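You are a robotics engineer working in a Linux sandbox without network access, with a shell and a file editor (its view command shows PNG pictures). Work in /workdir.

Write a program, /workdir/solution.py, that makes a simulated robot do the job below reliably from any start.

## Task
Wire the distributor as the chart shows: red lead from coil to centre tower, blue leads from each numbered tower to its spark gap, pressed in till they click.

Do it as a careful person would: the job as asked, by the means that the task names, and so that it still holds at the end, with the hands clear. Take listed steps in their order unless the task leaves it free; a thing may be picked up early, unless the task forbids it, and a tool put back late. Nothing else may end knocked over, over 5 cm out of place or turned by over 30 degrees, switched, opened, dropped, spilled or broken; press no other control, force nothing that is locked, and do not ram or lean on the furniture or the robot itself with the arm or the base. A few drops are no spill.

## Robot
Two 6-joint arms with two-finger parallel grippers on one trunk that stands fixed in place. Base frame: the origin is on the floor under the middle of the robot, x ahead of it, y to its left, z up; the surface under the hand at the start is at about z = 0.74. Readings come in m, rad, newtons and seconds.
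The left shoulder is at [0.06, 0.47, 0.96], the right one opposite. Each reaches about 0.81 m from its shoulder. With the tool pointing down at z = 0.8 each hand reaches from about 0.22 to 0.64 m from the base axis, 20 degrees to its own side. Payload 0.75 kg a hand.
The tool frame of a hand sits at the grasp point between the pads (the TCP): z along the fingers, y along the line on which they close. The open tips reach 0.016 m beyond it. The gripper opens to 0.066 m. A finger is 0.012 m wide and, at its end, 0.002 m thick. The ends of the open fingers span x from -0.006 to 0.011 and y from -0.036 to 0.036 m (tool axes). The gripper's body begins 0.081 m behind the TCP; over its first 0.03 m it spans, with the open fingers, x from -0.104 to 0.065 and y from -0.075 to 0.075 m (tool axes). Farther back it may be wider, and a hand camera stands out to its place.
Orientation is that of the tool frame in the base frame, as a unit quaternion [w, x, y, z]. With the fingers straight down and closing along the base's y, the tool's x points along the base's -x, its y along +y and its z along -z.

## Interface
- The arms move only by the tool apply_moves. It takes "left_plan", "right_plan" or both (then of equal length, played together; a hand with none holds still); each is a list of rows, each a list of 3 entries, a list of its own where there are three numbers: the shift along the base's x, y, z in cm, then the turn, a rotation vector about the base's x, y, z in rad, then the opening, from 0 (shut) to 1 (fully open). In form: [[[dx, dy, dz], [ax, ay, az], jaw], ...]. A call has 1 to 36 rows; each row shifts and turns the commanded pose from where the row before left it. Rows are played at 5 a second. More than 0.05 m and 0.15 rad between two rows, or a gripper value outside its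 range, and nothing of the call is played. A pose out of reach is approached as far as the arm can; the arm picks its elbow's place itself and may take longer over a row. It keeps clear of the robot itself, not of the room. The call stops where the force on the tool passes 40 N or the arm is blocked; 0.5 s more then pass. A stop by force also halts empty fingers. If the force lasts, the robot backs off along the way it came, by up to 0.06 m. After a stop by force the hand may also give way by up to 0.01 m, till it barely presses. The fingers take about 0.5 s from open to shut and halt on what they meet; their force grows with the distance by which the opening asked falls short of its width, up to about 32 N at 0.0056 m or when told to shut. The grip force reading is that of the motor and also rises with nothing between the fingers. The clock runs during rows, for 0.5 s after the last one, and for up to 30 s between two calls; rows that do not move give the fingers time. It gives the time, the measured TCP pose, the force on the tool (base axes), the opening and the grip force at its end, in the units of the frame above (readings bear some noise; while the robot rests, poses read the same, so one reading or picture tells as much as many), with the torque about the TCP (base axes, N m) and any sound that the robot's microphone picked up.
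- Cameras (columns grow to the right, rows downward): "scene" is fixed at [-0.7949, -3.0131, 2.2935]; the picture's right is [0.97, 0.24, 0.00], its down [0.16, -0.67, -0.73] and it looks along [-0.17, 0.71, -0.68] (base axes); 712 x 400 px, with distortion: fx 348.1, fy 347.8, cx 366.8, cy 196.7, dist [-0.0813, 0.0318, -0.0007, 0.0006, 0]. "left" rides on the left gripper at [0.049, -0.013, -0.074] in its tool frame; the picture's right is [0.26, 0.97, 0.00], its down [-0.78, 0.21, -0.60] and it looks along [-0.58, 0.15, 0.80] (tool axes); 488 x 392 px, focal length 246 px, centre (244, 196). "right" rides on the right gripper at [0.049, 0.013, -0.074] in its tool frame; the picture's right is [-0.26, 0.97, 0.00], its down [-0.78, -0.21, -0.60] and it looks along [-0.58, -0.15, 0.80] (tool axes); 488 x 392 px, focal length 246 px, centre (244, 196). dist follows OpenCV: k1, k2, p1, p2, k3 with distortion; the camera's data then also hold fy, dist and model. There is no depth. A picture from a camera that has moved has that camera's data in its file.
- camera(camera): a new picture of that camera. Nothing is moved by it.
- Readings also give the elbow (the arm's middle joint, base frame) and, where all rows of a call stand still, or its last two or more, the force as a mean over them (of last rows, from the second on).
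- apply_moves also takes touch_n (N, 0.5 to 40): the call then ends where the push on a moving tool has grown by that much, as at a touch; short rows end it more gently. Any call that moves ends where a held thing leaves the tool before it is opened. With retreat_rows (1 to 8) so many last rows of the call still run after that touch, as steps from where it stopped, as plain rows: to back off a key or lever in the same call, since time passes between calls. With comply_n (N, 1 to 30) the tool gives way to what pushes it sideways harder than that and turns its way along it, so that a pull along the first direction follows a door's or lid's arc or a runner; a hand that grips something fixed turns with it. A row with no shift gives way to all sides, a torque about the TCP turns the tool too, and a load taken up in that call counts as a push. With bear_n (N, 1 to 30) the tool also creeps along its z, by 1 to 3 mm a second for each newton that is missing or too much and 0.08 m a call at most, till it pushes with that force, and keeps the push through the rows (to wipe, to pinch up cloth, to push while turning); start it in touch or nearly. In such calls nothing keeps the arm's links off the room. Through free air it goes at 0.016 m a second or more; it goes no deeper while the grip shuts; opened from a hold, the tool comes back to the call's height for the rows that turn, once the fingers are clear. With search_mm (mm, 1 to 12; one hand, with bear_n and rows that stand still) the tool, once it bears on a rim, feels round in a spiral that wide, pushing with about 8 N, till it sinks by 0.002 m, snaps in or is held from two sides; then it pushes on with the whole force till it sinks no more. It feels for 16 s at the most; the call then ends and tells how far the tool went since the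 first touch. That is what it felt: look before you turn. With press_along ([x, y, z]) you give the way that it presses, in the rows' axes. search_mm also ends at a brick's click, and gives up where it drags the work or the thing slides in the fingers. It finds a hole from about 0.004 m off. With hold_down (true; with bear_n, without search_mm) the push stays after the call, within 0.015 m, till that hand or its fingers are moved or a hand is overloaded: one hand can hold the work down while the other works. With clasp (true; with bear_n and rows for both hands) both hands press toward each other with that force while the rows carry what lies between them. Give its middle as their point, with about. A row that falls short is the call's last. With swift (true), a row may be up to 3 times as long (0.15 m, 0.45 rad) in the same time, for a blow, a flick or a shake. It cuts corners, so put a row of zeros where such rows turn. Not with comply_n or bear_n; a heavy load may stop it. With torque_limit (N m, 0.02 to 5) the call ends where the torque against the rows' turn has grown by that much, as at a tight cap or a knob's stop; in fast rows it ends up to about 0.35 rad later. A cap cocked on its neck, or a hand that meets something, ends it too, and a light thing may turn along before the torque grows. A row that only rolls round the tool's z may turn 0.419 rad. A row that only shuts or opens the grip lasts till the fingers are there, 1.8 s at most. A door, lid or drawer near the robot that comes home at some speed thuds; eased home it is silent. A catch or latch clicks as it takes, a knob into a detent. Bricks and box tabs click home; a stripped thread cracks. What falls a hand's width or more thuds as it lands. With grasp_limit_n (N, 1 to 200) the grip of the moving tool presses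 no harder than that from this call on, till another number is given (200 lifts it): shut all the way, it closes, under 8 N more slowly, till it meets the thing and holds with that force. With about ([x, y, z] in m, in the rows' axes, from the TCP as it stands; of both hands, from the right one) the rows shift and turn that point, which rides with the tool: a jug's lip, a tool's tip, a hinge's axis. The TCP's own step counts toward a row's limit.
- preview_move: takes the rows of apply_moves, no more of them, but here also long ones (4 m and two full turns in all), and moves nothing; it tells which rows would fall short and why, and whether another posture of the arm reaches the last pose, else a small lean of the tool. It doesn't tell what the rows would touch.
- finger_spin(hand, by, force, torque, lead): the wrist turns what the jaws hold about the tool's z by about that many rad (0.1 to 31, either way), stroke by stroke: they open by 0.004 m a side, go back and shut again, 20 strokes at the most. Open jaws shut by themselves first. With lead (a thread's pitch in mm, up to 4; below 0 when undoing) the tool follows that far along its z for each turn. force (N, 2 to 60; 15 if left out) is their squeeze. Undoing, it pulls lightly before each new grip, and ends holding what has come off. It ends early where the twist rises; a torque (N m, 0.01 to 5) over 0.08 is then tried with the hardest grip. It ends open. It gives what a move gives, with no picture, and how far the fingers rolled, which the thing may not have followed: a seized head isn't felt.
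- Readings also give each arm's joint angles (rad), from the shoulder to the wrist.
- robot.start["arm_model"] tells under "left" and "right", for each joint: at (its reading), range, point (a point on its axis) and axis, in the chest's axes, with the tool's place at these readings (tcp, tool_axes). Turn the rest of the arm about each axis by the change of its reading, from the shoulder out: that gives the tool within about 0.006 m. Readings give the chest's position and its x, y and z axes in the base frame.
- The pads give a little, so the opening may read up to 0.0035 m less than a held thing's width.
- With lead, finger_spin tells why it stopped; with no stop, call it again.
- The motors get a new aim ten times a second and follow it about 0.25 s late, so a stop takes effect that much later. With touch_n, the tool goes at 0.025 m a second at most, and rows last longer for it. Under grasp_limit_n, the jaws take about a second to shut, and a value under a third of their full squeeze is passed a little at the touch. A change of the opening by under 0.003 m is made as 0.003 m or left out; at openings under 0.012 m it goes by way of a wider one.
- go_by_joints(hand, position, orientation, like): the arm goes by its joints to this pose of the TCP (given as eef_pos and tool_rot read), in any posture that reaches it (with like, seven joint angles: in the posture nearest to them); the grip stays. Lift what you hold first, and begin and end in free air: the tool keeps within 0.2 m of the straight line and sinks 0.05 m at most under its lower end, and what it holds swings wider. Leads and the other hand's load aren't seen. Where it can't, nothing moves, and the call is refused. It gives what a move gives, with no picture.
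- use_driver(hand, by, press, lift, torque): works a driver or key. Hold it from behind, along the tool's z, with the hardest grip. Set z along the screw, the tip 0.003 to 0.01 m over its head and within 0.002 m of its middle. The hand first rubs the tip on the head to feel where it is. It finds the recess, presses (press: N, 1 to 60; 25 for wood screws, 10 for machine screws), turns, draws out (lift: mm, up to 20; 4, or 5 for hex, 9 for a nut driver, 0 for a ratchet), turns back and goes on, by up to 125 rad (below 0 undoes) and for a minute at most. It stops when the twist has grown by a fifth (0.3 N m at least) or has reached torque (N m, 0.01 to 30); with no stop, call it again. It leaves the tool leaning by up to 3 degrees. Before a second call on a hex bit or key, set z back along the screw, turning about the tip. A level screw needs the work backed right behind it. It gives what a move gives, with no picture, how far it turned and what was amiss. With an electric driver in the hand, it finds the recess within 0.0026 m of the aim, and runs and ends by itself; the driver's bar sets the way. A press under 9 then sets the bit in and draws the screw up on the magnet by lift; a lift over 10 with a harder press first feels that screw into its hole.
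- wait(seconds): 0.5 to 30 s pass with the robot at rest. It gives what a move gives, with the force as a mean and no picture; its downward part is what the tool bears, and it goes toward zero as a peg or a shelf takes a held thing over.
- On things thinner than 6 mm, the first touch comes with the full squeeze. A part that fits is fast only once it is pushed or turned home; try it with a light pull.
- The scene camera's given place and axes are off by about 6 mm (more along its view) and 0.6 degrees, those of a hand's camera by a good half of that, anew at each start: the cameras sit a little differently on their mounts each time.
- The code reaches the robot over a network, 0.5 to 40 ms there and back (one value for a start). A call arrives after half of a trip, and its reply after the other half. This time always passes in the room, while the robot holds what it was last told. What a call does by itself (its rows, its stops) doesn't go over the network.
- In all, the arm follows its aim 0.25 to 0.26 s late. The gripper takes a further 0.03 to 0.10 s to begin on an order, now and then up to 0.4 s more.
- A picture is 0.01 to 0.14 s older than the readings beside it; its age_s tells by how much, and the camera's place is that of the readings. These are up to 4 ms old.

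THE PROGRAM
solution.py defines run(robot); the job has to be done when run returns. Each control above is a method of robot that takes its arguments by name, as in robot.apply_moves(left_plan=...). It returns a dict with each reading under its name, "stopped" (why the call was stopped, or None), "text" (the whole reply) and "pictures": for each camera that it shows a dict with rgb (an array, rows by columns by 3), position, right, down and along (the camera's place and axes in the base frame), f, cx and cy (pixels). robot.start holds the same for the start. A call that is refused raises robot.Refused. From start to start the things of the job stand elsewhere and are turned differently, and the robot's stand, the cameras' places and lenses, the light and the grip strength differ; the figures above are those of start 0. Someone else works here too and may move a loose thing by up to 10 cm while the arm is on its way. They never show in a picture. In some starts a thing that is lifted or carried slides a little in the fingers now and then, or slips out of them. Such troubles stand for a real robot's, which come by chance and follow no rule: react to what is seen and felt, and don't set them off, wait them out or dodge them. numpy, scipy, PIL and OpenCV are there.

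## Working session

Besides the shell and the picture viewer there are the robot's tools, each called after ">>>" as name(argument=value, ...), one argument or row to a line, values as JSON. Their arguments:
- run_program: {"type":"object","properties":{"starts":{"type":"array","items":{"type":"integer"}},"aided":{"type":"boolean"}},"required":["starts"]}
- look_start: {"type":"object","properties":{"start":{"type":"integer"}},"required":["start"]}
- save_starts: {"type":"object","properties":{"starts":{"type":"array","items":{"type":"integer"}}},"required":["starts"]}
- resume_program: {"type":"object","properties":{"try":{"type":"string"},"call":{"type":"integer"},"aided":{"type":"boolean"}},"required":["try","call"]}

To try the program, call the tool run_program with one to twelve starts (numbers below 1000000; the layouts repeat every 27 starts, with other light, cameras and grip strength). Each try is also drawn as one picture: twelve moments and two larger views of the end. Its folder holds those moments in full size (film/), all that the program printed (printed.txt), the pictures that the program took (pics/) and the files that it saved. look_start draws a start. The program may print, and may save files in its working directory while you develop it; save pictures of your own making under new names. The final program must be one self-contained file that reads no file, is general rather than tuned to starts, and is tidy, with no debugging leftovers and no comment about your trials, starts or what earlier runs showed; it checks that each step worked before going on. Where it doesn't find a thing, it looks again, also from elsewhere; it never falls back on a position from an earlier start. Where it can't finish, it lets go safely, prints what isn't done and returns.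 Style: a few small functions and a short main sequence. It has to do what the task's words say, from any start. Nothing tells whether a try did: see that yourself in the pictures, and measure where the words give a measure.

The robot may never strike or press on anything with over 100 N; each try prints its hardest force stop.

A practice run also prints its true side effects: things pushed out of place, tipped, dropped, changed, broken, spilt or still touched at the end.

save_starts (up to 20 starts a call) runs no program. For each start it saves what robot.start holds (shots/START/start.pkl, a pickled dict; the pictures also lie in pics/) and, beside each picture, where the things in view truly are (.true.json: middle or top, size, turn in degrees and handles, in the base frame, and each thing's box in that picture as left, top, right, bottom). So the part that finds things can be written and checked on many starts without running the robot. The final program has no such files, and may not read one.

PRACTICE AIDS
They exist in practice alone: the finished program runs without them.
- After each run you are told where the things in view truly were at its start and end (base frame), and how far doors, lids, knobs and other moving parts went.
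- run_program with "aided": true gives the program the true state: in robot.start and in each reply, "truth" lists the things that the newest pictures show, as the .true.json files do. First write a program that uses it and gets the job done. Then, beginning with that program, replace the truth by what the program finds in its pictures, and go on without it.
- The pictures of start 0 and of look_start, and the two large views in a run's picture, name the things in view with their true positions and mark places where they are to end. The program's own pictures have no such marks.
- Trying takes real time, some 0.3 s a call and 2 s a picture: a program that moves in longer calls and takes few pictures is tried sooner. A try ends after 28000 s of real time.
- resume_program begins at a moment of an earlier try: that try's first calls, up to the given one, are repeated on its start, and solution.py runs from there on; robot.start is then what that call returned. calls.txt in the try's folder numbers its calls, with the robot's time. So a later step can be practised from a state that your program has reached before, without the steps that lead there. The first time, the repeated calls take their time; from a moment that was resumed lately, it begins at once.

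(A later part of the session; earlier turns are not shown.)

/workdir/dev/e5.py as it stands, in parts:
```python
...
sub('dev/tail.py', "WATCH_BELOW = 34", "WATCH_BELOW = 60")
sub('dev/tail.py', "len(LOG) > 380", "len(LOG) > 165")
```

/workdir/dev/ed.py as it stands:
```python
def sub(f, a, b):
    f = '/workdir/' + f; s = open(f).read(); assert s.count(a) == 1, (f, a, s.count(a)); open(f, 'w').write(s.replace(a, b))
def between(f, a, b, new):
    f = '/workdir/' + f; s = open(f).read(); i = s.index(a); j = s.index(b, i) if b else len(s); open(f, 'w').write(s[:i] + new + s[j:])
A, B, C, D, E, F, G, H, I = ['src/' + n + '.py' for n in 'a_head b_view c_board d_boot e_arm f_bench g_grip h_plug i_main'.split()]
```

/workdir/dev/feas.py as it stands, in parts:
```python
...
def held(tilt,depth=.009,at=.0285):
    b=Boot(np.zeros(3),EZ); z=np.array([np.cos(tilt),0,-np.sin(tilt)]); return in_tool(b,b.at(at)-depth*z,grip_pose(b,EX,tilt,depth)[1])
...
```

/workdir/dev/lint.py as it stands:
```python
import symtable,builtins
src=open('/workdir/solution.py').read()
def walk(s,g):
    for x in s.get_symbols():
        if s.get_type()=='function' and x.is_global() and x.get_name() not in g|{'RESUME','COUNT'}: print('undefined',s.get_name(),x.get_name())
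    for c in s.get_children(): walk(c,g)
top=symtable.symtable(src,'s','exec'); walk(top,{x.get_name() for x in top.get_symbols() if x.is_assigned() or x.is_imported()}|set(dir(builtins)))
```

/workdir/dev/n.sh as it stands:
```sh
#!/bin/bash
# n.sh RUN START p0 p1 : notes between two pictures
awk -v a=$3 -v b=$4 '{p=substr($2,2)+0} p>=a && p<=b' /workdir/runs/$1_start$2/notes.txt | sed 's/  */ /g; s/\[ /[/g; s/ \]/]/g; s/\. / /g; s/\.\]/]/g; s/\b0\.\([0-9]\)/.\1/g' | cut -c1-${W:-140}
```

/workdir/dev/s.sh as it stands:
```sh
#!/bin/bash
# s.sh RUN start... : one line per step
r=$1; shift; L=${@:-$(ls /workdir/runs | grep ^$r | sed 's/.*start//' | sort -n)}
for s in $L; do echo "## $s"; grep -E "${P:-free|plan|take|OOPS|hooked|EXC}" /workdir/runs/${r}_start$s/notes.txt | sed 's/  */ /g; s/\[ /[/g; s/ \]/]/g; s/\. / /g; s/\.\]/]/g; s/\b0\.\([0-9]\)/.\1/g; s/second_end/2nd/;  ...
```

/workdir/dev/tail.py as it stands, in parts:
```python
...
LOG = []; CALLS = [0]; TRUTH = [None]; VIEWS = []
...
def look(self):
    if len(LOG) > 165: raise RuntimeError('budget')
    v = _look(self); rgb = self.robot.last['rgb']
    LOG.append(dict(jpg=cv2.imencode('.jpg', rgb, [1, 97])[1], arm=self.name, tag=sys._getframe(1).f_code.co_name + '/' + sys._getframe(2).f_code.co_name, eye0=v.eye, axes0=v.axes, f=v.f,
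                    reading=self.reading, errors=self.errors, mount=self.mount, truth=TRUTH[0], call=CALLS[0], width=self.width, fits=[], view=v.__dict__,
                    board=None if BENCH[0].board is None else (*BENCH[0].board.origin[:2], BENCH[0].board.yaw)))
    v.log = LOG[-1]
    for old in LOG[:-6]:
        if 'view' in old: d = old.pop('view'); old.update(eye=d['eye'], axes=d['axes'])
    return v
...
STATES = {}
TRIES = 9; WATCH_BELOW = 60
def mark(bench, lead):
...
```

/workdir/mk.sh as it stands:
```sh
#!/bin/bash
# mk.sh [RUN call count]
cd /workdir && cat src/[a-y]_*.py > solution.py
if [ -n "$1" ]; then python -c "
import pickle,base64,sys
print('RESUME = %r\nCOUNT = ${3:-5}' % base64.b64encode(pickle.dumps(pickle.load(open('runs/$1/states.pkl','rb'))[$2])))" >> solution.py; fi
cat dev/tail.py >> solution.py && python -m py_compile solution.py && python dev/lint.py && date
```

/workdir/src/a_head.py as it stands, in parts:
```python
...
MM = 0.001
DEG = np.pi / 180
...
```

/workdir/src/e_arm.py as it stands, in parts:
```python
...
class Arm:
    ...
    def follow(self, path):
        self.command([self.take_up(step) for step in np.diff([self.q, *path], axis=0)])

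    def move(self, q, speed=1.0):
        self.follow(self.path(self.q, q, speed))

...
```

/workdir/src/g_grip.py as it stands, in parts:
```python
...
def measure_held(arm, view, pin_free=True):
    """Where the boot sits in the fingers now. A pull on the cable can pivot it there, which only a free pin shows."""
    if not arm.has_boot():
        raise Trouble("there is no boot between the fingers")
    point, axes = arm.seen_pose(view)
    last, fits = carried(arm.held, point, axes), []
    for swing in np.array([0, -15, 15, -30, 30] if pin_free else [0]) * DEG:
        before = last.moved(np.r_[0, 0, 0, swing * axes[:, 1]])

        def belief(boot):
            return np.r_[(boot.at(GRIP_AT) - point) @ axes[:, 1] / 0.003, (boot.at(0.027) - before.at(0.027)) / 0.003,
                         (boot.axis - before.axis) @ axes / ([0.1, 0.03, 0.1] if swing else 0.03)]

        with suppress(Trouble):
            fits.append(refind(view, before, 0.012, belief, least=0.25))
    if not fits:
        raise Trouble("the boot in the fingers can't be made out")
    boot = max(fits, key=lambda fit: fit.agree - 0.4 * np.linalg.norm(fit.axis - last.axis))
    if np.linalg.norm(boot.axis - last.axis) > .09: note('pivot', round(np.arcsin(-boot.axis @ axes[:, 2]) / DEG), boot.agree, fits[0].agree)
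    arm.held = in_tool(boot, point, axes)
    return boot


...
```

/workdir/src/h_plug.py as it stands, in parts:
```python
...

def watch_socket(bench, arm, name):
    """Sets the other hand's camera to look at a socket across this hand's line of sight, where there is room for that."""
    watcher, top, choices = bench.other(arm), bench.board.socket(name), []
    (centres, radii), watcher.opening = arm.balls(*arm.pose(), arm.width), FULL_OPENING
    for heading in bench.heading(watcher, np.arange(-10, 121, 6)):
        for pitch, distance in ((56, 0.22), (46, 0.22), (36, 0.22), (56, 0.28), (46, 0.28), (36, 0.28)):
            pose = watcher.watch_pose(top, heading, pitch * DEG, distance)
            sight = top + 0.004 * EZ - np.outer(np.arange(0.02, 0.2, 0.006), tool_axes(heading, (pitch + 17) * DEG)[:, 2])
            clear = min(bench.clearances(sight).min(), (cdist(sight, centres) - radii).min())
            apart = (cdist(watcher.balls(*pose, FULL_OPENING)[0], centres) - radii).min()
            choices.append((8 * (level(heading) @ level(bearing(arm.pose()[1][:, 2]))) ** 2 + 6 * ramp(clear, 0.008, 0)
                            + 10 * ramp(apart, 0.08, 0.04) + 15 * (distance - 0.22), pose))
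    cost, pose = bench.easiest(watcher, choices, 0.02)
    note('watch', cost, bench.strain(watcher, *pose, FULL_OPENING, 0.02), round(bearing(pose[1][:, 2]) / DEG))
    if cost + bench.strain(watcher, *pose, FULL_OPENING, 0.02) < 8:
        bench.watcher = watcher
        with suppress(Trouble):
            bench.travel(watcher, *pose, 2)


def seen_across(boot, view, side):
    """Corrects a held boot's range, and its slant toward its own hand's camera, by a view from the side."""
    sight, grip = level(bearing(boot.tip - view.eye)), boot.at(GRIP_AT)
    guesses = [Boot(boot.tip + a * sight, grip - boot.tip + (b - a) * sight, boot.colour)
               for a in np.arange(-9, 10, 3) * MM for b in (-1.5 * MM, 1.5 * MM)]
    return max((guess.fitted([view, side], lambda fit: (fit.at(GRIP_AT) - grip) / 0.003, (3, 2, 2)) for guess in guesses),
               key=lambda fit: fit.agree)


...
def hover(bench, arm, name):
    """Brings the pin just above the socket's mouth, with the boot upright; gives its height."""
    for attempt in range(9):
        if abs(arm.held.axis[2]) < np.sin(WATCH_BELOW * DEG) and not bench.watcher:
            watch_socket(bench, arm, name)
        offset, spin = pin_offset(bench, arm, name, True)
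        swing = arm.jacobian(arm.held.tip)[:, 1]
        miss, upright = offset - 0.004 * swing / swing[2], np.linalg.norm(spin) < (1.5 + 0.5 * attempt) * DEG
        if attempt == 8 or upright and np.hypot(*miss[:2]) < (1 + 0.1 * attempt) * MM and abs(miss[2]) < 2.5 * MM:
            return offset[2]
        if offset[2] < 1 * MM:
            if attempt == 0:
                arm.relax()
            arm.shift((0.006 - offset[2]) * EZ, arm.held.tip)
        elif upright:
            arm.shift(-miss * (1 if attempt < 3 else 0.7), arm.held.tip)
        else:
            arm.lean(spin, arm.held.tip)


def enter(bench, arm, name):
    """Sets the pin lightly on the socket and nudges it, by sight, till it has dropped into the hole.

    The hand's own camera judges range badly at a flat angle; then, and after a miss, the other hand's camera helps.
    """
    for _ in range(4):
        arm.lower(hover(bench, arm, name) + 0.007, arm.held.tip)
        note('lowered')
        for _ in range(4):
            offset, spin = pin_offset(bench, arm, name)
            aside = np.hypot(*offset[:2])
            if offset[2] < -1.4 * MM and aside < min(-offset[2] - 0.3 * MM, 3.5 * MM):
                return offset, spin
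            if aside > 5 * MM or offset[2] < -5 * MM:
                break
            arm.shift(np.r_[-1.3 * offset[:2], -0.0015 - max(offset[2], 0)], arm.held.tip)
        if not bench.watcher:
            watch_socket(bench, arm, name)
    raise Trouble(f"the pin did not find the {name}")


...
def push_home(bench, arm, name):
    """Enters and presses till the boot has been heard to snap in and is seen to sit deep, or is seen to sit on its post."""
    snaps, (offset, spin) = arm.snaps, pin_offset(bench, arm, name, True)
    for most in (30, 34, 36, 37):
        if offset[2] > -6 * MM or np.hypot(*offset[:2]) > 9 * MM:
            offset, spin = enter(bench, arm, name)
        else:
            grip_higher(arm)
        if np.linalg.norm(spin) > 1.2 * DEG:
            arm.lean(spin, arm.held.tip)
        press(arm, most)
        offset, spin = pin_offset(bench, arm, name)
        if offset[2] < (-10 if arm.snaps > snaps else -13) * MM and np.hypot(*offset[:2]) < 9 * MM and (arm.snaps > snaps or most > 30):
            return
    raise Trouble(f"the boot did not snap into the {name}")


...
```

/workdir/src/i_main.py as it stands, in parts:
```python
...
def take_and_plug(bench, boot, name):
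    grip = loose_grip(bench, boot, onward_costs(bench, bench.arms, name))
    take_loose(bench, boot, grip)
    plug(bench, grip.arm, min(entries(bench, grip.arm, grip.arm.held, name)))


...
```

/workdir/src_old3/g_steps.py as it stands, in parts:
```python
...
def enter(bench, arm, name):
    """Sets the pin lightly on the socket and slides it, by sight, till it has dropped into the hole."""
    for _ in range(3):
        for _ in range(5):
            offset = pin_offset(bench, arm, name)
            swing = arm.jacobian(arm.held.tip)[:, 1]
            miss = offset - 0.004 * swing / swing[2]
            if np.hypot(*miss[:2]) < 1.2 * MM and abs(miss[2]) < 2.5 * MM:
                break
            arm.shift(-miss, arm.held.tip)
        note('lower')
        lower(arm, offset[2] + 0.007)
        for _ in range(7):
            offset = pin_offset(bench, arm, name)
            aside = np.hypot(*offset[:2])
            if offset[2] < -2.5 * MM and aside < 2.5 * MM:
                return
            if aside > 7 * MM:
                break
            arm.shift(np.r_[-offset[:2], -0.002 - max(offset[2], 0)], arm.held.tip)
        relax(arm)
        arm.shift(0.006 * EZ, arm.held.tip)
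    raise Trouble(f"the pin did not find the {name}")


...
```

```bash
cd /workdir && P="plan|take|OOPS|hooked|unplug|pivot" W=135 dev/s.sh 030; python dev/ent.py 030; grep -h "watch" runs/030*/notes.txt | cut -d' ' -f4- | uniq | tr '\n' ';'; f(){ echo "## $1"; W=200 dev/n.sh 030 $1 $2 $3 | cut -d' ' -f2- | sed 's/ off / /' | tr '\n' ';' | cut -c1-${4:-1500}; echo; }; f 24 18 50 1500
```

```text
## 7
p19 plan coil -64 $5.80 [96 140 43] [-.41 .9 .15]
p39 take l [100 143 38] [-.37 -.13 .92] $2.89 h -82 -.08 38 28 ((13.00 11.00 68.00) (55.00 -1.00 65.00))
p66 plan gap 1 -64 $7.88 [-9 57 44] [.19 .12 .98]
p84 take l [-25 75 41] [.08 .18 .98] $6.83 h -85 .17 30 28 ((13.00 15.00 101.00) (16.00 30.00 149.00))
p112 plan gap 2 41 $10.62 [-92 -108 64] [.45 .02 .89]
p130 take l [-96 -93 66] [.49 -.01 .87] $2.62 h 3 -.49 30 28 ((51.00 -1.00 83.00) (84.00 -10.00 113.00))
p158 plan gap 3 81 $2.53 [3 -91 42] [.18 -.04 .98]
## 17
p18 plan coil -59 $1.34 [9 101 122] [-.19 -.05 .98]
p30 take l [17 87 128] [-.08 -.1 .99] $.79 h 5 .09 30 28 ((-13.00 -14.00 99.00) (-25.00 -20.00 147.00))
p61 plan gap 1 -29 $6.70 [-32 90 43] [.06 .23 .97]
p77 take l [-42 83 39] [.12 .17 .98] $4.47 h -13 -.08 30 28 ((19.00 18.00 101.00) (28.00 27.00 146.00))
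p106 plan gap 2 -4 $15.96 [-123 -65 26] [.2 -.34 .92]
p120 take l [-111 -86 26] [.05 -.11 .99] $18.22 h -37 -.10 38 28 ((18.00 -21.00 99.00) (24.00 -51.00 141.00))
p143 plan gap 3 91 $2.25 [-2 -88 42] [.23 -.05 .97]
p159 take r [-2 -83 40] [.21 .06 .98] $1.14 h 78 -.10 38 28 ((23.00 15.00 101.00) (41.00 18.00 149.00))
p165 EXC RuntimeError('budget') (wire 2nd take_and_plug plug push_home enter hover pin_offset close_look look) 1808
## 24
p19 plan coil -70 $1.11 [14 95 125] [-.22 .03 .98]
p33 take l [9 100 124] [-.22 -.05 .97] $.36 h 0 .22 38 28 ((-21.00 -9.00 98.00) (-36.00 -12.00 143.00))
p60 plan gap 1 -40 $6.72 [-32 88 44] [.17 .19 .97]
p72 take l [-32 79 38] [.08 .2 .98] $4.58 h -85 .20 30 28 ((17.00 17.00 101.00) (26.00 26.00 149.00))
p93 plan gap 2 35 $13.19 [-93 -94 67] [.41 -.02 .91]
p107 take l [-96 -91 66] [.46 -.04 .89] $5.14 h -30 -.43 30 28 ((49.00 -2.00 90.00) (73.00 -11.00 126.00))
p134 plan gap 3 80 $1.62 [-8 -84 42] [.15 -0 .99]
p146 take r [-6 -96 41] [.21 -0 .98] $.63 h 96 .02 38 28 ((26.00 6.00 98.00) (41.00 6.00 143.00))
7 co:5 Ce:7 G1:8 T1:7 G2:8 T2:7 G3:3
17 co:5 Ce:9 G1:7 T1:8 G2:6 T2:5 G3:7 T3:1
24 co:6 Ce:7 G1:5 T1:4 G2:6 T2:7 G3:5 T3:7
0.91 0.00 33;0.92 0.00 105;0.47 0.00 75;0.54 0.00 75;1.12 0.31 -103;0.90 0.00 27;0.44 0.00 -13;0.95 0.57 5;0.63 0.00 32;0.47 0.00 104;0.90 0.00 50;0.70 0.00 74;0.90 0.00 -56;1.01 0.19 44;0.55 0.00 -26;1.23 0.42 -2;0.41 0.00 39;0.92 0.00 99;0.40 0.00 39;0.46 0.00 75;0.77 0.00 -67;0.92 0.00 39;0.57 0.00 -25;## 24
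p18 seen ((2.15 .94)) pairs (3.55);p19 free [10 -40 -33] [-.1 -.2 .98];p19 plan coil -70 cost 1.11 [14 95 125] [-.22 .03 .98];p19 slack [5 11 9 2 4 2] [-1 14 5 9 -0 -4];p20 entry coil cost .00 h -70 w -70;p20 force [-1.4 2.5 1.5];p21 [-1.2 .3 4.8] [-.1 .5] 232 .75;p21 watch .63 .00 32;p23 one [-1 .1 4.8] [-.2 .6] 307;p23 [-.8 -.2 4.9] [-.7 1.8] 232 .77;p25 one [.8 1.1 4.4] [-.1 -.5] 303;p25 [.8 1.1 4.5] [-.4 0] 244 .78;p27 one [.2 -.2 4.1] [.1 -.5] 312;p27 [.5 -.8 4.2] [-.7 1] 253 .71;p27 lowered;p29 one [.4 -.7 -3.9] [.1 .5] 300;p29 [0 .1 -3.8] [.5 -.4] 239 .65;p29 press 7/2/1 8/5/5 10/6/5 12/6/6 18/0/6 17/8/10* 23/1/10*;p31 one [-.2 .5 -14.5] [1.1 -1.3] 310;p31 [.1 -0 -14.5] [.5 -0] 234 .57;p31 ===== 0 1 181.00;p32 seen ((1.15 .62)) pairs ();p33 seen ((1.96 .82)) pairs (2.65);p33 take l [9 100 124] [-.22 -.05 .97] cost .36 h 0 .22 38 28 ((-21.00 -9.00 98.00) (-36.00 -12.00 143.00));p34 refound [8 100 125] [-.2 -.03 .98] .75;p35 refound [8 100 125] [-.21 -.04 .98] .80;p36 refound [9 100 125] [-.18 -.03 .98] .78;p37 held [.9 1.1 7.3] [-.788 -.013 -.615] 16.20;p37 slack [3 15 5 4 3 2] [4 22 10 -4 -1 -4];p38 entry centre tower cost .14 h 0 w 0;p38 force [-2.6 6.7 -.8];p39 [-.3 2.7 6] [.1 -.4] 170 .83;p39 watch .47 .00 104;p41 one [-.2 2.6 5.9] [0 -.3] 253;p41 [1 2.8 5.9] [-1.7 -.5] 175 .65;p43 one [-.3 2 5.4] [1.1 .3] 257;p43 [.2 2.1 5.3] [.8 .3] 177 .64;p45 one [-.6 -1.8 4.5] [1.7 .6] 262;p45 [-.2 -1.8 4.4] [1.7 .7] 178 .65;p47 one [-1.2 -.5 2.6] [2.1 .5] 255;p47 [-.4 -.4 2.6]
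```

```bash
cd /workdir/dev && cat > e6.py <<'EOF'
from ed import *
sub(H, '''        if abs(arm.held.axis[2]) < np.sin(WATCH_BELOW * DEG) and not bench.watcher:
            watch_socket(bench, arm, name)
''', '')
sub(H, '''        if not bench.watcher:
            watch_socket(bench, arm, name)
''', '')
sub(H, '''till it has dropped into the hole.

    The hand's own camera judges range badly at a flat angle; then, and after a miss, the other hand's camera helps.
    """''', '''till it has dropped into the hole."""''')
sub(H, "    snaps, (offset, spin) = arm.snaps,", "    watch_socket(bench, arm, name)\n    snaps, (offset, spin) = arm.snaps,")
sub(H, "np.arange(-9, 10, 3) * MM", "np.arange(-12, 13, 3) * MM")
sub(G, "fit.agree - 0.4 * np", "fit.agree - 0.6 * np")
sub('dev/tail.py', "; WATCH_BELOW = 60", "")
sub('dev/tail.py', "len(LOG) > 165", "len(LOG) > 380")
EOF
python e6.py && cd .. && ./mk.sh
```

```text
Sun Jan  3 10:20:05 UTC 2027
```

>>> run_program(
  starts=[1,18,22,23,0,2,11,12,6,10,19,3],
  aided=true,
)

```text
start 1: the program ran to its end; ended at 2107 s after 1049 calls; force stops 8, the hardest at 63 N; side effects: none; picture: runs/031_start1/film.png
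truly, at the start (base frame, m): red ignition lead middle [0.476, 0.228, 0.744]; lead boot middle [0.377, 0.269, 0.748], turned -101.0 degrees; lead boot middle [0.369, 0.226, 0.748], turned -101.0 degrees; blue ignition lead middle [0.357, 0.259, 0.75]; lead boot middle [0.247, 0.222, 0.748], turned -76.0 degrees; lead boot middle [0.258, 0.179, 0.748], turned -75.0 degrees; blue ignition lead middle [0.356, -0.158, 0.778]; blue ignition lead middle [0.461, -0.28, 0.744]; lead boot middle [0.343, -0.319, 0.748], turned -61.0 degrees; lead boot middle [0.364, -0.358, 0.748], turned -61.0 degrees; blue ignition lead middle [0.506, -0.437, 0.744]; lead boot middle [0.382, -0.422, 0.748], turned -87.0 degrees; lead boot middle [0.385, -0.466, 0.748], turned -87.0 degrees; wiring chart middle [0.706, 0.064, 0.873], turned -90.0 degrees
truly, at the end (base frame, m): red ignition lead middle [0.485, 0.052, 1.002]; lead boot middle [0.48, 0.105, 0.898], turned -149.0 degrees; lead boot middle [0.48, 0.001, 0.901], turned -138.0 degrees; blue ignition lead middle [0.408, 0.03, 0.953]; lead boot middle [0.369, 0.015, 0.831], turned -123.0 degrees; lead boot middle [0.503, 0.024, 0.895], turned -66.0 degrees; blue ignition lead middle [0.315, -0.178, 0.817]; lead boot middle [0.368, -0.092, 0.831], turned -16.0 degrees; lead boot middle [0.359, -0.228, 0.76], turned -140.0 degrees; blue ignition lead middle [0.386, -0.01, 0.976]; lead boot middle [0.368, -0.038, 0.831], turned -13.0 degrees; lead boot middle [0.455, 0.024, 0.895], turned -11.0 degrees; blue ignition lead middle [0.397, -0.277, 0.748]; lead boot middle [0.453, -0.169, 0.76], turned 167.0 degrees; lead boot middle [0.424, -0.156, 0.761], turned 157.0 degrees
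Stopped: the lead from the gap 3 to the tower 3 won't go in
Not wired: tower 3, tower 4, gap 3, gap 4

start 18: the program ran to its end; ended at 1941 s after 882 calls; force stops 2, the hardest at 40 N; side effects: none; picture: runs/031_start18/film.png
truly, at the start (base frame, m): red ignition lead middle [0.328, 0.169, 0.744]; lead boot middle [0.222, 0.186, 0.748], turned -87.0 degrees; lead boot middle [0.224, 0.142, 0.748], turned -87.0 degrees; blue ignition lead middle [0.334, 0.27, 0.744]; lead boot middle [0.217, 0.312, 0.748], turned -100.0 degrees; lead boot middle [0.21, 0.268, 0.748], turned -100.0 degrees; blue ignition lead middle [0.318, -0.183, 0.785]; blue ignition lead middle [0.333, -0.38, 0.744]; blue ignition lead middle [0.38, -0.553, 0.744]; lead boot middle [0.261, -0.521, 0.748], turned -95.0 degrees; lead boot middle [0.257, -0.565, 0.748], turned -95.0 degrees; wiring chart middle [0.647, -0.023, 0.873], turned -71.0 degrees
truly, at the end (base frame, m): red ignition lead middle [0.433, 0.0, 1.002]; lead boot middle [0.43, 0.054, 0.898], turned -154.0 degrees; lead boot middle [0.43, -0.05, 0.901], turned -152.0 degrees; blue ignition lead middle [0.367, -0.04, 0.976]; lead boot middle [0.454, -0.026, 0.895], turned -123.0 degrees; lead boot middle [0.318, -0.035, 0.831], turned -122.0 degrees; blue ignition lead middle [0.384, -0.338, 0.746]; lead boot middle [0.34, -0.448, 0.769], turned -12.0 degrees; lead boot middle [0.437, -0.447, 0.76], turned 5.0 degrees; blue ignition lead middle [0.288, -0.136, 0.918]; lead boot middle [0.347, -0.132, 0.799], turned 24.0 degrees; lead boot middle [0.318, -0.089, 0.831], turned 10.0 degrees; blue ignition lead middle [0.404, -0.272, 0.751]; lead boot middle [0.292, -0.32, 0.751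], turned -60.0 degrees; lead boot middle [0.289, -0.297, 0.749], turned -86.0 degrees
Stopped: the lead from the gap 2 to the tower 2 won't go in
Not wired: tower 2, tower 3, tower 4, gap 2, gap 3, gap 4

start 22: the program ran to its end; ended at 1515 s after 873 calls; force stops 0; side effects: none; picture: runs/031_start22/film.png
truly, at the start (base frame, m): red ignition lead middle [0.542, 0.276, 0.744]; lead boot middle [0.434, 0.287, 0.748], turned -84.0 degrees; lead boot middle [0.44, 0.243, 0.748], turned -84.0 degrees; blue ignition lead middle [0.568, 0.344, 0.744]; lead boot middle [0.452, 0.385, 0.748], turned -99.0 degrees; lead boot middle [0.443, 0.342, 0.748], turned -99.0 degrees; blue ignition lead middle [0.408, -0.127, 0.788]; lead boot middle [0.303, -0.122, 0.749], turned -72.0 degrees; lead boot middle [0.31, -0.168, 0.75], turned -77.0 degrees; blue ignition lead middle [0.447, -0.208, 0.744]; lead boot middle [0.323, -0.206, 0.748], turned -81.0 degrees; lead boot middle [0.33, -0.249, 0.748], turned -81.0 degrees; blue ignition lead middle [0.562, -0.449, 0.744]; lead boot middle [0.468, -0.369, 0.748], turned -120.0 degrees; lead boot middle [0.446, -0.407, 0.748], turned -120.0 degrees
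truly, at the end (base frame, m): red ignition lead middle [0.536, 0.102, 1.002]; lead boot middle [0.531, 0.155, 0.898], turned -139.0 degrees; lead boot middle [0.53, 0.05, 0.901], turned -144.0 degrees; blue ignition lead middle [0.466, 0.062, 0.975]; lead boot middle [0.554, 0.074, 0.895], turned -91.0 degrees; lead boot middle [0.418, 0.065, 0.831], turned -120.0 degrees; blue ignition lead middle [0.415, 0.055, 0.952]; lead boot middle [0.506, 0.074, 0.895], turned -90.0 degrees; lead boot middle [0.419, 0.012, 0.831], turned -91.0 degrees; blue ignition lead middle [0.467, -0.01, 0.976]; lead boot middle [0.418, -0.041, 0.831], turned -5.0 degrees; lead boot middle [0.554, 0.025, 0.895], turned -8.0 degrees; blue ignition lead middle [0.446, -0.043, 0.976]; lead boot middle [0.418, -0.094, 0.831], turned 14.0 degrees; lead boot middle [0.506, 0.026, 0.895], turned 3.0 degrees
All five leads are in.

start 23: the program ran to its end; ended at 1295 s after 816 calls; force stops 0; side effects: none; picture: runs/031_start23/film.png
truly, at the start (base frame, m): red ignition lead middle [0.37, 0.109, 0.755]; lead boot middle [0.289, 0.167, 0.748], turned -121.0 degrees; lead boot middle [0.265, 0.127, 0.748], turned -123.0 degrees; blue ignition lead middle [0.355, 0.268, 0.744]; lead boot middle [0.262, 0.35, 0.748], turned -121.0 degrees; lead boot middle [0.239, 0.312, 0.748], turned -121.0 degrees; blue ignition lead middle [0.359, -0.274, 0.744]; lead boot middle [0.263, -0.197, 0.748], turned -118.0 degrees; lead boot middle [0.24, -0.234, 0.748], turned -119.0 degrees; blue ignition lead middle [0.376, -0.412, 0.75]; lead boot middle [0.274, -0.346, 0.749], turned 50.0 degrees; lead boot middle [0.265, -0.37, 0.75], turned 78.0 degrees; blue ignition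 lead middle [0.438, -0.432, 0.748]; lead boot middle [0.326, -0.485, 0.749], turned -59.0 degrees; lead boot middle [0.344, -0.51, 0.749], turned -59.0 degrees; wiring chart middle [0.703, -0.076, 0.873], turned -93.0 degrees
truly, at the end (base frame, m): red ignition lead middle [0.487, 0.04, 0.986]; lead boot middle [0.48, -0.001, 0.901], turned -78.0 degrees; lead boot middle [0.48, 0.104, 0.898], turned -158.0 degrees; blue ignition lead middle [0.407, -0.001, 0.964]; lead boot middle [0.504, 0.024, 0.895], turned -133.0 degrees; lead boot middle [0.368, 0.015, 0.831], turned -125.0 degrees; blue ignition lead middle [0.408, -0.035, 0.964]; lead boot middle [0.368, -0.038, 0.831], turned -55.0 degrees; lead boot middle [0.456, 0.024, 0.895], turned -108.0 degrees; blue ignition lead middle [0.399, -0.087, 0.977]; lead boot middle [0.368, -0.144, 0.831], turned -5.0 degrees; lead boot middle [0.456, -0.024, 0.895], turned -2.0 degrees; blue ignition lead middle [0.416, -0.055, 0.975]; lead boot middle [0.368, -0.091, 0.831], turned -20.0 degrees; lead boot middle [0.504, -0.024, 0.895], turned -14.0 degrees
All five leads are in.

start 0: the program ran to its end; ended at 1892 s after 909 calls; force stops 1, the hardest at 40 N; side effects: none; picture: runs/031_start0/film.png
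truly, at the start (base frame, m): red ignition lead middle [0.365, 0.243, 0.747]; lead boot middle [0.275, 0.212, 0.748], turned -73.0 degrees; lead boot middle [0.272, 0.19, 0.75], turned -67.0 degrees; blue ignition lead middle [0.452, 0.363, 0.744]; lead boot middle [0.333, 0.396, 0.748], turned -95.0 degrees; lead boot middle [0.329, 0.352, 0.748], turned -95.0 degrees; blue ignition lead middle [0.375, -0.177, 0.744]; blue ignition lead middle [0.429, -0.263, 0.746]; lead boot middle [0.316, -0.229, 0.75], turned 67.0 degrees; lead boot middle [0.308, -0.263, 0.748], turned 94.0 degrees; blue ignition lead middle [0.403, -0.387, 0.744]; lead boot middle [0.28, -0.39, 0.748], turned -79.0 degrees; lead boot middle [0.285, -0.433, 0.748], turned -78.0 degrees; wiring chart middle [0.699, 0.027, 0.873], turned -79.0 degrees
truly, at the end (base frame, m): red ignition lead middle [0.492, 0.108, 0.996]; lead boot middle [0.48, 0.155, 0.898], turned -169.0 degrees; lead boot middle [0.48, 0.051, 0.901], turned -170.0 degrees; blue ignition lead middle [0.416, 0.058, 0.976]; lead boot middle [0.503, 0.074, 0.895], turned -138.0 degrees; lead boot middle [0.368, 0.065, 0.831], turned -126.0 degrees; blue ignition lead middle [0.404, -0.511, 0.746]; lead boot middle [0.293, -0.562, 0.749], turned -59.0 degrees; lead boot middle [0.286, -0.516, 0.748], turned -88.0 degrees; blue ignition lead middle [0.424, -0.198, 0.745]; lead boot middle [0.35, -0.31, 0.749], turned 133.0 degrees; lead boot middle [0.287, -0.198, 0.75], turned 101.0 degrees; blue ignition lead middle [0.43, -0.021, 0.914]; lead boot middle [0.369, 0.012, 0.831], turned -54.0 degrees; lead boot middle [0.413, -0.003, 0.778], turned -51.0 degrees
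Stopped: the lead from the gap 2 to the tower 2 won't go in
Not wired: tower 2, tower 3, tower 4, gap 2, gap 3, gap 4

start 2: the program ran to its end; ended at 1935 s after 948 calls; force stops 2, the hardest at 40 N; side effects: none; picture: runs/031_start2/film.png
truly, at the start (base frame, m): red ignition lead middle [0.464, 0.357, 0.744]; lead boot middle [0.357, 0.362, 0.748], turned -80.0 degrees; lead boot middle [0.365, 0.318, 0.748], turned -80.0 degrees; blue ignition lead middle [0.341, 0.532, 0.744]; lead boot middle [0.225, 0.487, 0.748], turned -58.0 degrees; lead boot middle [0.248, 0.449, 0.748], turned -58.0 degrees; blue ignition lead middle [0.437, -0.144, 0.746]; lead boot middle [0.311, -0.147, 0.748], turned -77.0 degrees; lead boot middle [0.331, -0.213, 0.755], turned -67.0 degrees; blue ignition lead middle [0.319, -0.19, 0.744]; lead boot middle [0.199, -0.167, 0.748], turned -89.0 degrees; lead boot middle [0.196, -0.212, 0.748], turned -91.0 degrees; blue ignition lead middle [0.444, -0.36, 0.744]; lead boot middle [0.32, -0.372, 0.748], turned -74.0 degrees; lead boot middle [0.332, -0.414, 0.748], turned -74.0 degrees; wiring chart middle [0.629, -0.031, 0.873], turned -92.0 degrees
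truly, at the end (base frame, m): red ignition lead middle [0.446, 0.15, 0.993]; lead boot middle [0.43, 0.1, 0.901], turned -88.0 degrees; lead boot middle [0.43, 0.204, 0.898], turned -167.0 degrees; blue ignition lead middle [0.365, 0.12, 0.974]; lead boot middle [0.318, 0.115, 0.831], turned -126.0 degrees; blue ignition lead middle [0.396, -0.272, 0.746]; lead boot middle [0.287, -0.331, 0.749], turned -55.0 degrees; lead boot middle [0.284, -0.3, 0.749], turned -87.0 degrees; blue ignition lead middle [0.388, 0.069, 0.912]; lead boot middle [0.319, 0.061, 0.832], turned -2.0 degrees; blue ignition lead middle [0.434, -0.522, 0.683]; lead boot middle [0.29, -0.513, 0.748], turned 84.0 degrees
Stopped: the lead from the gap 2 to the tower 2 won't go in
Not wired: tower 2, tower 3, tower 4, gap 2, gap 3, gap 4

start 11: the program ran to its end; ended at 1495 s after 888 calls; force stops 0; side effects: none; picture: runs/031_start11/film.png
truly, at the start (base frame, m): red ignition lead middle [0.376, 0.285, 0.744]; lead boot middle [0.282, 0.267, 0.748], turned -80.0 degrees; lead boot middle [0.287, 0.225, 0.748], turned -79.0 degrees; blue ignition lead middle [0.388, 0.413, 0.744]; lead boot middle [0.265, 0.428, 0.748], turned -87.0 degrees; lead boot middle [0.267, 0.384, 0.748], turned -87.0 degrees; blue ignition lead middle [0.421, -0.104, 0.745]; lead boot middle [0.294, -0.105, 0.748], turned -67.0 degrees; lead boot middle [0.311, -0.146, 0.748], turned -67.0 degrees; blue ignition lead middle [0.387, -0.291, 0.744]; lead boot middle [0.282, -0.225, 0.748], turned -112.0 degrees; lead boot middle [0.265, -0.266, 0.748], turned -112.0 degrees; blue ignition lead middle [0.482, -0.42, 0.744]; lead boot middle [0.37, -0.368, 0.748], turned -105.0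 degrees; lead boot middle [0.359, -0.41, 0.748], turned -105.0 degrees; wiring chart middle [0.682, -0.029, 0.873], turned -82.0 degrees
truly, at the end (base frame, m): red ignition lead middle [0.509, 0.148, 0.986]; lead boot middle [0.48, 0.1, 0.901], turned -112.0 degrees; lead boot middle [0.48, 0.204, 0.898], turned 167.0 degrees; blue ignition lead middle [0.42, 0.087, 0.967]; lead boot middle [0.503, 0.124, 0.895], turned -74.0 degrees; lead boot middle [0.368, 0.115, 0.831], turned -102.0 degrees; blue ignition lead middle [0.396, 0.002, 0.961]; lead boot middle [0.456, 0.075, 0.896], turned -35.0 degrees; lead boot middle [0.368, -0.043, 0.831], turned -4.0 degrees; blue ignition lead middle [0.404, 0.064, 0.964]; lead boot middle [0.369, 0.062, 0.832], turned -51.0 degrees; lead boot middle [0.456, 0.124, 0.895], turned -102.0 degrees; blue ignition lead middle [0.417, 0.04, 0.976]; lead boot middle [0.368, 0.009, 0.831], turned -10.0 degrees; lead boot middle [0.504, 0.076, 0.895], turned -15.0 degrees
All five leads are in.

start 12: the program ran to its end; ended at 1549 s after 894 calls; force stops 0; side effects: none; picture: runs/031_start12/film.png
truly, at the start (base frame, m): red ignition lead middle [0.525, 0.236, 0.744]; lead boot middle [0.436, 0.283, 0.748], turned -119.0 degrees; lead boot middle [0.415, 0.244, 0.748], turned -119.0 degrees; blue ignition lead middle [0.489, 0.355, 0.744]; lead boot middle [0.369, 0.389, 0.748], turned -96.0 degrees; lead boot middle [0.365, 0.346, 0.748], turned -96.0 degrees; blue ignition lead middle [0.422, -0.159, 0.745]; lead boot middle [0.324, -0.085, 0.748], turned -92.0 degrees; lead boot middle [0.323, -0.129, 0.748], turned -92.0 degrees; blue ignition lead middle [0.421, -0.275, 0.744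]; lead boot middle [0.307, -0.226, 0.748], turned -103.0 degrees; lead boot middle [0.297, -0.269, 0.748], turned -103.0 degrees; blue ignition lead middle [0.47, -0.416, 0.744]; lead boot middle [0.37, -0.343, 0.748], turned -116.0 degrees; lead boot middle [0.35, -0.382, 0.748], turned -116.0 degrees
truly, at the end (base frame, m): red ignition lead middle [0.554, 0.094, 0.991]; lead boot middle [0.53, 0.05, 0.901], turned -96.0 degrees; lead boot middle [0.53, 0.154, 0.898], turned -178.0 degrees; blue ignition lead middle [0.466, 0.056, 0.976]; lead boot middle [0.554, 0.074, 0.895], turned -135.0 degrees; lead boot middle [0.418, 0.065, 0.831], turned -160.0 degrees; blue ignition lead middle [0.494, -0.016, 0.965]; lead boot middle [0.418, -0.041, 0.831], turned -12.0 degrees; lead boot middle [0.554, 0.026, 0.895], turned -19.0 degrees; blue ignition lead middle [0.443, 0.031, 0.976]; lead boot middle [0.506, 0.074, 0.895], turned -107.0 degrees; lead boot middle [0.418, 0.012, 0.831], turned -55.0 degrees; blue ignition lead middle [0.449, -0.046, 0.976]; lead boot middle [0.418, -0.094, 0.831], turned 22.0 degrees; lead boot middle [0.506, 0.026, 0.895], turned 28.0 degrees
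All five leads are in.

start 6: the program ran to its end; ended at 1537 s after 830 calls; force stops 6, the hardest at 56 N; side effects: none; picture: runs/031_start6/film.png
truly, at the start (base frame, m): red ignition lead middle [0.336, 0.341, 0.744]; lead boot middle [0.23, 0.328, 0.748], turned -71.0 degrees; lead boot middle [0.244, 0.286, 0.748], turned -71.0 degrees; blue ignition lead middle [0.465, 0.527, 0.744]; lead boot middle [0.348, 0.486, 0.748], turned -61.0 degrees; lead boot middle [0.369, 0.447, 0.748], turned -61.0 degrees; blue ignition lead middle [0.371, -0.19, 0.749]; lead boot middle [0.267, -0.124, 0.749], turned -112.0 degrees; lead boot middle [0.251, -0.157, 0.749], turned -113.0 degrees; blue ignition lead middle [0.377, -0.218, 0.748]; lead boot middle [0.251, -0.201, 0.75], turned -90.0 degrees; lead boot middle [0.26, -0.267, 0.749], turned -77.0 degrees; blue ignition lead middle [0.449, -0.415, 0.744]; lead boot middle [0.331, -0.376, 0.748], turned -98.0 degrees; lead boot middle [0.325, -0.42, 0.748], turned -98.0 degrees; wiring chart middle [0.675, -0.009, 0.873], turned -89.0 degrees
truly, at the end (base frame, m): red ignition lead middle [0.436, 0.152, 1.002]; lead boot middle [0.43, 0.204, 0.898], turned -143.0 degrees; lead boot middle [0.431, 0.101, 0.901], turned -148.0 degrees; blue ignition lead middle [0.365, 0.114, 0.974]; lead boot middle [0.453, 0.124, 0.895], turned -69.0 degrees; lead boot middle [0.318, 0.115, 0.831], turned -106.0 degrees; blue ignition lead middle [0.49, -0.167, 0.746]; lead boot middle [0.389, -0.187, 0.749], turned -47.0 degrees; lead boot middle [0.389, -0.102, 0.748], turned -128.0 degrees; blue ignition lead middle [0.396, -0.003, 0.852]; lead boot middle [0.34, -0.126, 0.755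], turned 155.0 degrees; lead boot middle [0.318, 0.061, 0.832], turned 82.0 degrees; blue ignition lead middle [0.344, -0.248, 0.747]; lead boot middle [0.308, -0.17, 0.756], turned -104.0 degrees; lead boot middle [0.317, -0.124, 0.748], turned -178.0 degrees
Stopped: the lead from the gap 2 to the tower 2 won't go in
Not wired: tower 2, tower 3, tower 4, gap 2, gap 3, gap 4

start 10: the program ran to its end; ended at 944 s after 534 calls; force stops 4, the hardest at 49 N; side effects: none; picture: runs/031_start10/film.png
truly, at the start (base frame, m): red ignition lead middle [0.394, 0.331, 0.744]; lead boot middle [0.313, 0.385, 0.748], turned -128.0 degrees; lead boot middle [0.286, 0.35, 0.748], turned -127.0 degrees; blue ignition lead middle [0.515, 0.425, 0.745]; lead boot middle [0.397, 0.461, 0.748], turned -99.0 degrees; lead boot middle [0.392, 0.421, 0.749], turned -95.0 degrees; blue ignition lead middle [0.416, -0.067, 0.744]; lead boot middle [0.292, -0.049, 0.748], turned -84.0 degrees; lead boot middle [0.296, -0.093, 0.748], turned -84.0 degrees; blue ignition lead middle [0.514, -0.227, 0.744]; lead boot middle [0.392, -0.202, 0.748], turned -91.0 degrees; lead boot middle [0.391, -0.246, 0.748], turned -91.0 degrees; blue ignition lead middle [0.506, -0.315, 0.744]; lead boot middle [0.383, -0.296, 0.748], turned -89.0 degrees; lead boot middle [0.384, -0.34, 0.748], turned -89.0 degrees; wiring chart middle [0.674, 0.231, 0.874], turned -98.0 degrees
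truly, at the end (base frame, m): red ignition lead middle [0.507, 0.194, 0.989]; lead boot middle [0.481, 0.15, 0.902], turned -105.0 degrees; lead boot middle [0.48, 0.254, 0.898], turned 176.0 degrees; blue ignition lead middle [0.379, 0.419, 0.931]; lead boot middle [0.445, 0.47, 0.861], turned 149.0 degrees; lead boot middle [0.345, 0.464, 0.959], turned -88.0 degrees; blue ignition lead middle [0.416, -0.067, 0.744]; lead boot middle [0.292, -0.049, 0.748], turned -84.0 degrees; lead boot middle [0.296, -0.093, 0.748], turned -84.0 degrees; blue ignition lead middle [0.514, -0.227, 0.744]; lead boot middle [0.392, -0.202, 0.748], turned -91.0 degrees; lead boot middle [0.391, -0.246, 0.748], turned -91.0 degrees; blue ignition lead middle [0.506, -0.315, 0.744]; lead boot middle [0.383, -0.296, 0.748], turned -89.0 degrees; lead boot middle [0.384, -0.34, 0.748], turned -89.0 degrees; wiring chart middle [0.468, 0.472, 0.816], turned -8.0 degrees
Stopped: the lead from the gap 1 to the tower 1 won't go in
Not wired: tower 1, tower 2, tower 3, tower 4, gap 1, gap 2, gap 3, gap 4

start 19: the program ran to its end; ended at 1895 s after 942 calls; force stops 5, the hardest at 47 N; side effects: wj lead is still touched; picture: runs/031_start19/film.png
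truly, at the start (base frame, m): red ignition lead middle [0.381, 0.114, 0.745]; lead boot middle [0.292, 0.13, 0.748], turned -109.0 degrees; lead boot middle [0.277, 0.088, 0.748], turned -107.0 degrees; blue ignition lead middle [0.489, 0.247, 0.747]; lead boot middle [0.404, 0.336, 0.749], turned -126.0 degrees; lead boot middle [0.376, 0.301, 0.749], turned -125.0 degrees; blue ignition lead middle [0.536, -0.348, 0.747]; lead boot middle [0.43, -0.289, 0.748], turned -111.0 degrees; lead boot middle [0.431, -0.291, 0.765], turned -128.0 degrees; blue ignition lead middle [0.486, -0.389, 0.746]; lead boot middle [0.362, -0.376, 0.748], turned -85.0 degrees; lead boot middle [0.367, -0.431, 0.748], turned -81.0 degrees; blue ignition lead middle [0.498, -0.467, 0.744]; lead boot middle [0.378, -0.499, 0.748], turned -65.0 degrees; lead boot middle [0.396, -0.539, 0.748], turned -65.0 degrees; wiring chart middle [0.664, 0.006, 0.874], turned -86.0 degrees
truly, at the end (base frame, m): red ignition lead middle [0.515, -0.004, 0.981]; lead boot middle [0.481, -0.049, 0.901], turned -121.0 degrees; lead boot middle [0.48, 0.054, 0.898], turned 162.0 degrees; blue ignition lead middle [0.455, 0.025, 0.919]; lead boot middle [0.504, -0.025, 0.896], turned -169.0 degrees; lead boot middle [0.369, -0.034, 0.832], turned -118.0 degrees; blue ignition lead middle [0.396, -0.084, 0.967]; lead boot middle [0.455, -0.026, 0.897], turned -33.0 degrees; lead boot middle [0.369, -0.088, 0.831], turned 19.0 degrees; blue ignition lead middle [0.216, -0.394, 0.756]; lead boot middle [0.258, -0.512, 0.749], turned -164.0 degrees; lead boot middle [0.304, -0.42, 0.749], turned -68.0 degrees; blue ignition lead middle [0.483, -0.553, 0.747]; lead boot middle [0.374, -0.515, 0.749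], turned -94.0 degrees; lead boot middle [0.439, -0.44, 0.748], turned -163.0 degrees
Stopped: the lead from the gap 2 to the tower 2 won't go in
Not wired: tower 2, tower 3, tower 4, gap 2, gap 3, gap 4

start 3: the program ran to its end; ended at 1322 s after 778 calls; force stops 0; side effects: none; picture: runs/031_start3/film.png
truly, at the start (base frame, m): red ignition lead middle [0.473, 0.133, 0.745]; lead boot middle [0.393, 0.193, 0.748], turned -128.0 degrees; lead boot middle [0.366, 0.158, 0.748], turned -128.0 degrees; blue ignition lead middle [0.486, 0.291, 0.744]; lead boot middle [0.365, 0.316, 0.748], turned -92.0 degrees; lead boot middle [0.364, 0.272, 0.748], turned -92.0 degrees; blue ignition lead middle [0.319, -0.068, 0.763]; lead boot middle [0.279, -0.181, 0.749], turned -56.0 degrees; blue ignition lead middle [0.385, -0.336, 0.744]; lead boot middle [0.261, -0.329, 0.748], turned -83.0 degrees; lead boot middle [0.266, -0.372, 0.748], turned -83.0 degrees; blue ignition lead middle [0.428, -0.574, 0.744]; lead boot middle [0.319, -0.515, 0.748], turned -108.0 degrees; lead boot middle [0.305, -0.557, 0.748], turned -108.0 degrees; wiring chart middle [0.675, 0.045, 0.873], turned -86.0 degrees
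truly, at the end (base frame, m): red ignition lead middle [0.504, -0.007, 0.989]; lead boot middle [0.48, -0.05, 0.901], turned -120.0 degrees; lead boot middle [0.48, 0.055, 0.898], turned 176.0 degrees; blue ignition lead middle [0.418, -0.047, 0.974]; lead boot middle [0.504, -0.026, 0.895], turned -80.0 degrees; lead boot middle [0.368, -0.035, 0.831], turned -126.0 degrees; blue ignition lead middle [0.388, -0.164, 0.961]; lead boot middle [0.368, -0.193, 0.831], turned 23.0 degrees; lead boot middle [0.456, -0.074, 0.895], turned -18.0 degrees; blue ignition lead middle [0.383, -0.069, 0.965]; lead boot middle [0.455, -0.026, 0.895], turned 52.0 degrees; lead boot middle [0.368, -0.088, 0.831], turned -5.0 degrees; blue ignition lead middle [0.417, -0.108, 0.976]; lead boot middle [0.368, -0.141, 0.831], turned -11.0 degrees; lead boot middle [0.504, -0.074, 0.895], turned -5.0 degrees
All five leads are in.
```

```bash
cd /workdir && cat > dev/l.sh <<'EOF'
#!/bin/bash
# l.sh RUN START LEAD : compact story from a lead on
awk -v k="===== $3 " 'index($0,k){f=1} f' /workdir/runs/$1_start$2/notes.txt | grep -E "${P:- free | plan | take |OOPS|unplug|pulled|chosen|EXC}" | cut -d' ' -f2- | sed 's/  */ /g; s/\[ /[/g; s/ \]/]/g; s/\. / /g; s/\.\]/]/g; s/\b0\.\([0-9]\)/.\1/g; s/ cost / $/; s/ ((.*//; s/the lead hangs awkwardly.*/awk/; s/second_end/2nd/; s/first_end/1st/; s/take_and_plug.//; s/did not get through its move (stopped in row [0-9]*/stop/; s/.move.follow.command//; s/.follow.command//; s/OOPS the/!!/; s/OOPS/!!/; s/chosen blue/ch/' | cut -c1-${W:-110} | head -${N:-40} | tr '\n' ';'; echo
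EOF
chmod +x dev/l.sh; for s in 0 2 18; do echo "## $s"; N=34 dev/l.sh 031 $s 2; done
```

```text
## 0
p106 ch [.279 -.103 .748] 0;p112 ch [.291 -.392 .747] 38;p118 free [10 -59 -85] [.06 -.2 .98];p118 plan gap 2 74 $13.30 [-19 -86 76] [.28 .29 .92];p141 unplug [7 -37 30] 40.32 21.30;p141 take r [-64 -25 92] [0 0 1] $.04 h 77 .00 38 28 ();p145 !! right arm stop 2nd/unplug;p154 ch [.319 -.227 .745] 38;p160 free [-1 -29 -5] [.03 .55 .83];p160 plan gap 2 34 $21.26 [-48 -50 87] [-.29 .47 .83];p160 !! awk;p163 ch [.392 -.39 .747] 38;p169 free [-2 -34 -6] [-.13 .48 .87];p169 plan gap 2 29 $15.16 [-48 -55 86] [-.35 .35 .87];p170 !! something is in the right hand's way 1st/plug/bring/go;p174 ch [.284 -.198 .747] 38;p180 free [3 -27 -10] [-.13 .49 .86];p180 plan gap 2 14 $22.13 [-54 -50 82] [-.24 .44 .86];p180 !! awk;p183 ch [.28 -.362 .745] 38;p190 free [13 -22 4] [-.91 .16 .38];p190 plan gap 2 79 $25.69 [-40 -16 96] [-.32 -.87 .38];p191 !! something is in the right hand's way 1st/plug/bring/go;p195 ch [.301 -.204 .745] 38;p201 free [3 -29 -5] [-.19 .48 .86];p201 plan gap 2 9 $19.47 [-56 -53 87] [-.27 .44 .86];p202 !! something is in the right hand's way 1st/plug/bring/go;p206 ch [.285 -.207 .745] 38;p213 free [1 -29 -6] [-.15 .5 .85];p213 plan gap 2 44 $24.40 [-43 -45 86] [-.46 .25 .85];p232 !! right arm stop 1st/plug/push_home/enter/hover/shift;p240 ch [.284 -.393 .748] 38;p246 free [-8 -58 -89] [.06 -.22 .97];p246 plan gap 2 74 $22.04 [-23 -96 61] [.29 .24 .93];
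## 2
p96 ch [.198 -.168 .746] 38;p103 free [-93 -78 -84] [.3 -.19 .93];p103 plan gap 2 95 $11.75 [22 -111 40] [.17 .32 .93];p124 unplug [-6 -32 37] 70.54 19.75;p124 take r [-64 -25 92] [0 0 1] $.02 h 95 .00 38 28 ();p128 !! right arm stop 2nd/unplug;p137 ch [.32 -.37 .747] 38;p143 free [-8 -67 -90] [-.04 -.24 .97];p143 plan gap 2 45 $16.31 [-91 -112 58] [.48 -.01 .88];p144 !! right arm stop 1st/plug/bring/go;p148 ch [.313 -.148 .747] 38;p154 free [26 -66 -82] [-.01 -.17 .99];p154 plan gap 2 25 $14.22 [-26 -115 68] [.13 .05 .99];p173 !! right arm stop 1st/plug/push_home/enter/hover/shift;p181 ch [.304 -.106 .75] 38;p188 free [-8 -45 -2] [-.14 .55 .83];p188 plan gap 2 10 $8.99 [-64 -70 102] [-.24 .51 .83];p197 !! right arm stop 1st/plug/push_home/enter/hover/shift;p205 ch [.288 -.257 .746] 38;p212 free [-17 -58 -13] [-.81 -.26 .53];p212 plan gap 2 90 $6.70 [-6 -42 79] [.27 -.8 .53];p213 !! something is in the right hand's way 1st/plug/bring/go;p217 ch [.289 -.155 .747] 38;p223 free [6 -35 -5] [-.12 .5 .86];p223 plan gap 2 -5 $14.70 [-61 -60 103] [-.08 .51 .86];p224 !! something is in the right hand's way 1st/plug/bring/go;p228 ch [.288 -.155 .746] 38;p234 free [1 -34 -2] [-.17 .53 .83];p234 plan gap 2 40 $19.37 [-41 -50 90] [-.47 .3 .83];p235 !! something is in the right hand's way 1st/plug/bring/go;p239 ch [.287 -.295 .746] 38;p246 free [-11 -39 -9] [-.21 .54 .82];p246 plan gap 2 10 $15.19 [-68 -65 103] [-.31 .49 .82];p259 !! right arm stop 1st/plug/push_home/enter/hover/shift;
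## 18
p104 ch [.252 -.266 .747] 0;p110 ch [.219 -.338 .746] 38;p116 free [29 -64 -111] [.03 -.25 .97];p116 plan gap 2 70 $19.57 [-14 -73 75] [.33 .21 .92];p116 !! awk;p119 ch [.343 -.254 .745] 38;p125 free [5 -37 7] [-.26 .65 .71];p125 plan gap 2 100 $18.56 [-28 -14 99] [-.6 -.37 .71];p164 unplug None None 26.56;p164 take r [-64 -25 92] [0 0 1] $.05 h 101 .00 38 28 ();p168 !! right arm stop 2nd/unplug;p177 ch [.26 -.526 .746] 38;p183 free [17 -69 -84] [-.02 -.2 .98];p183 plan gap 2 30 $15.52 [-91 -97 62] [.46 -.06 .89];p184 !! something is in the right hand's way 1st/plug/bring/go;p188 ch [.445 -.312 .748] 38;p195 free [-34 -11 -45] [.43 -.16 .89];p195 plan gap 2 85 $19.44 [-59 -123 94] [.18 .65 .74];p196 !! something is in the right hand's way 1st/plug/bring/go;p200 ch [.34 -.314 .748] 38;p206 free [7 -50 -64] [-.02 -.21 .98];p206 plan gap 2 5 $11.62 [-96 -76 74] [.22 -.2 .95];p207 !! something is in the right hand's way 1st/plug/bring/go;p211 ch [.466 -.259 .75] 22;p220 free [15 83 -192] [-.17 -.9 -.39];p220 plan tower 2 65 $59.71 [-41 -30 68] [.88 -.08 -.47];p220 !! awk;p223 ch [.384 -.381 .745] 38;p230 free [2 -42 -0] [-.16 .53 .83];p230 plan gap 2 100 $16.73 [-23 -16 92] [-.49 -.25 .83];p231 !! right arm stop 1st/plug/bring/go;p235 ch [.343 -.245 .747] 38;p242 free [-34 -2 -46] [.31 -.78 .54];p242 plan gap 2 115 $25.55 [-44 -71 86] [.54 .66 .52];
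```

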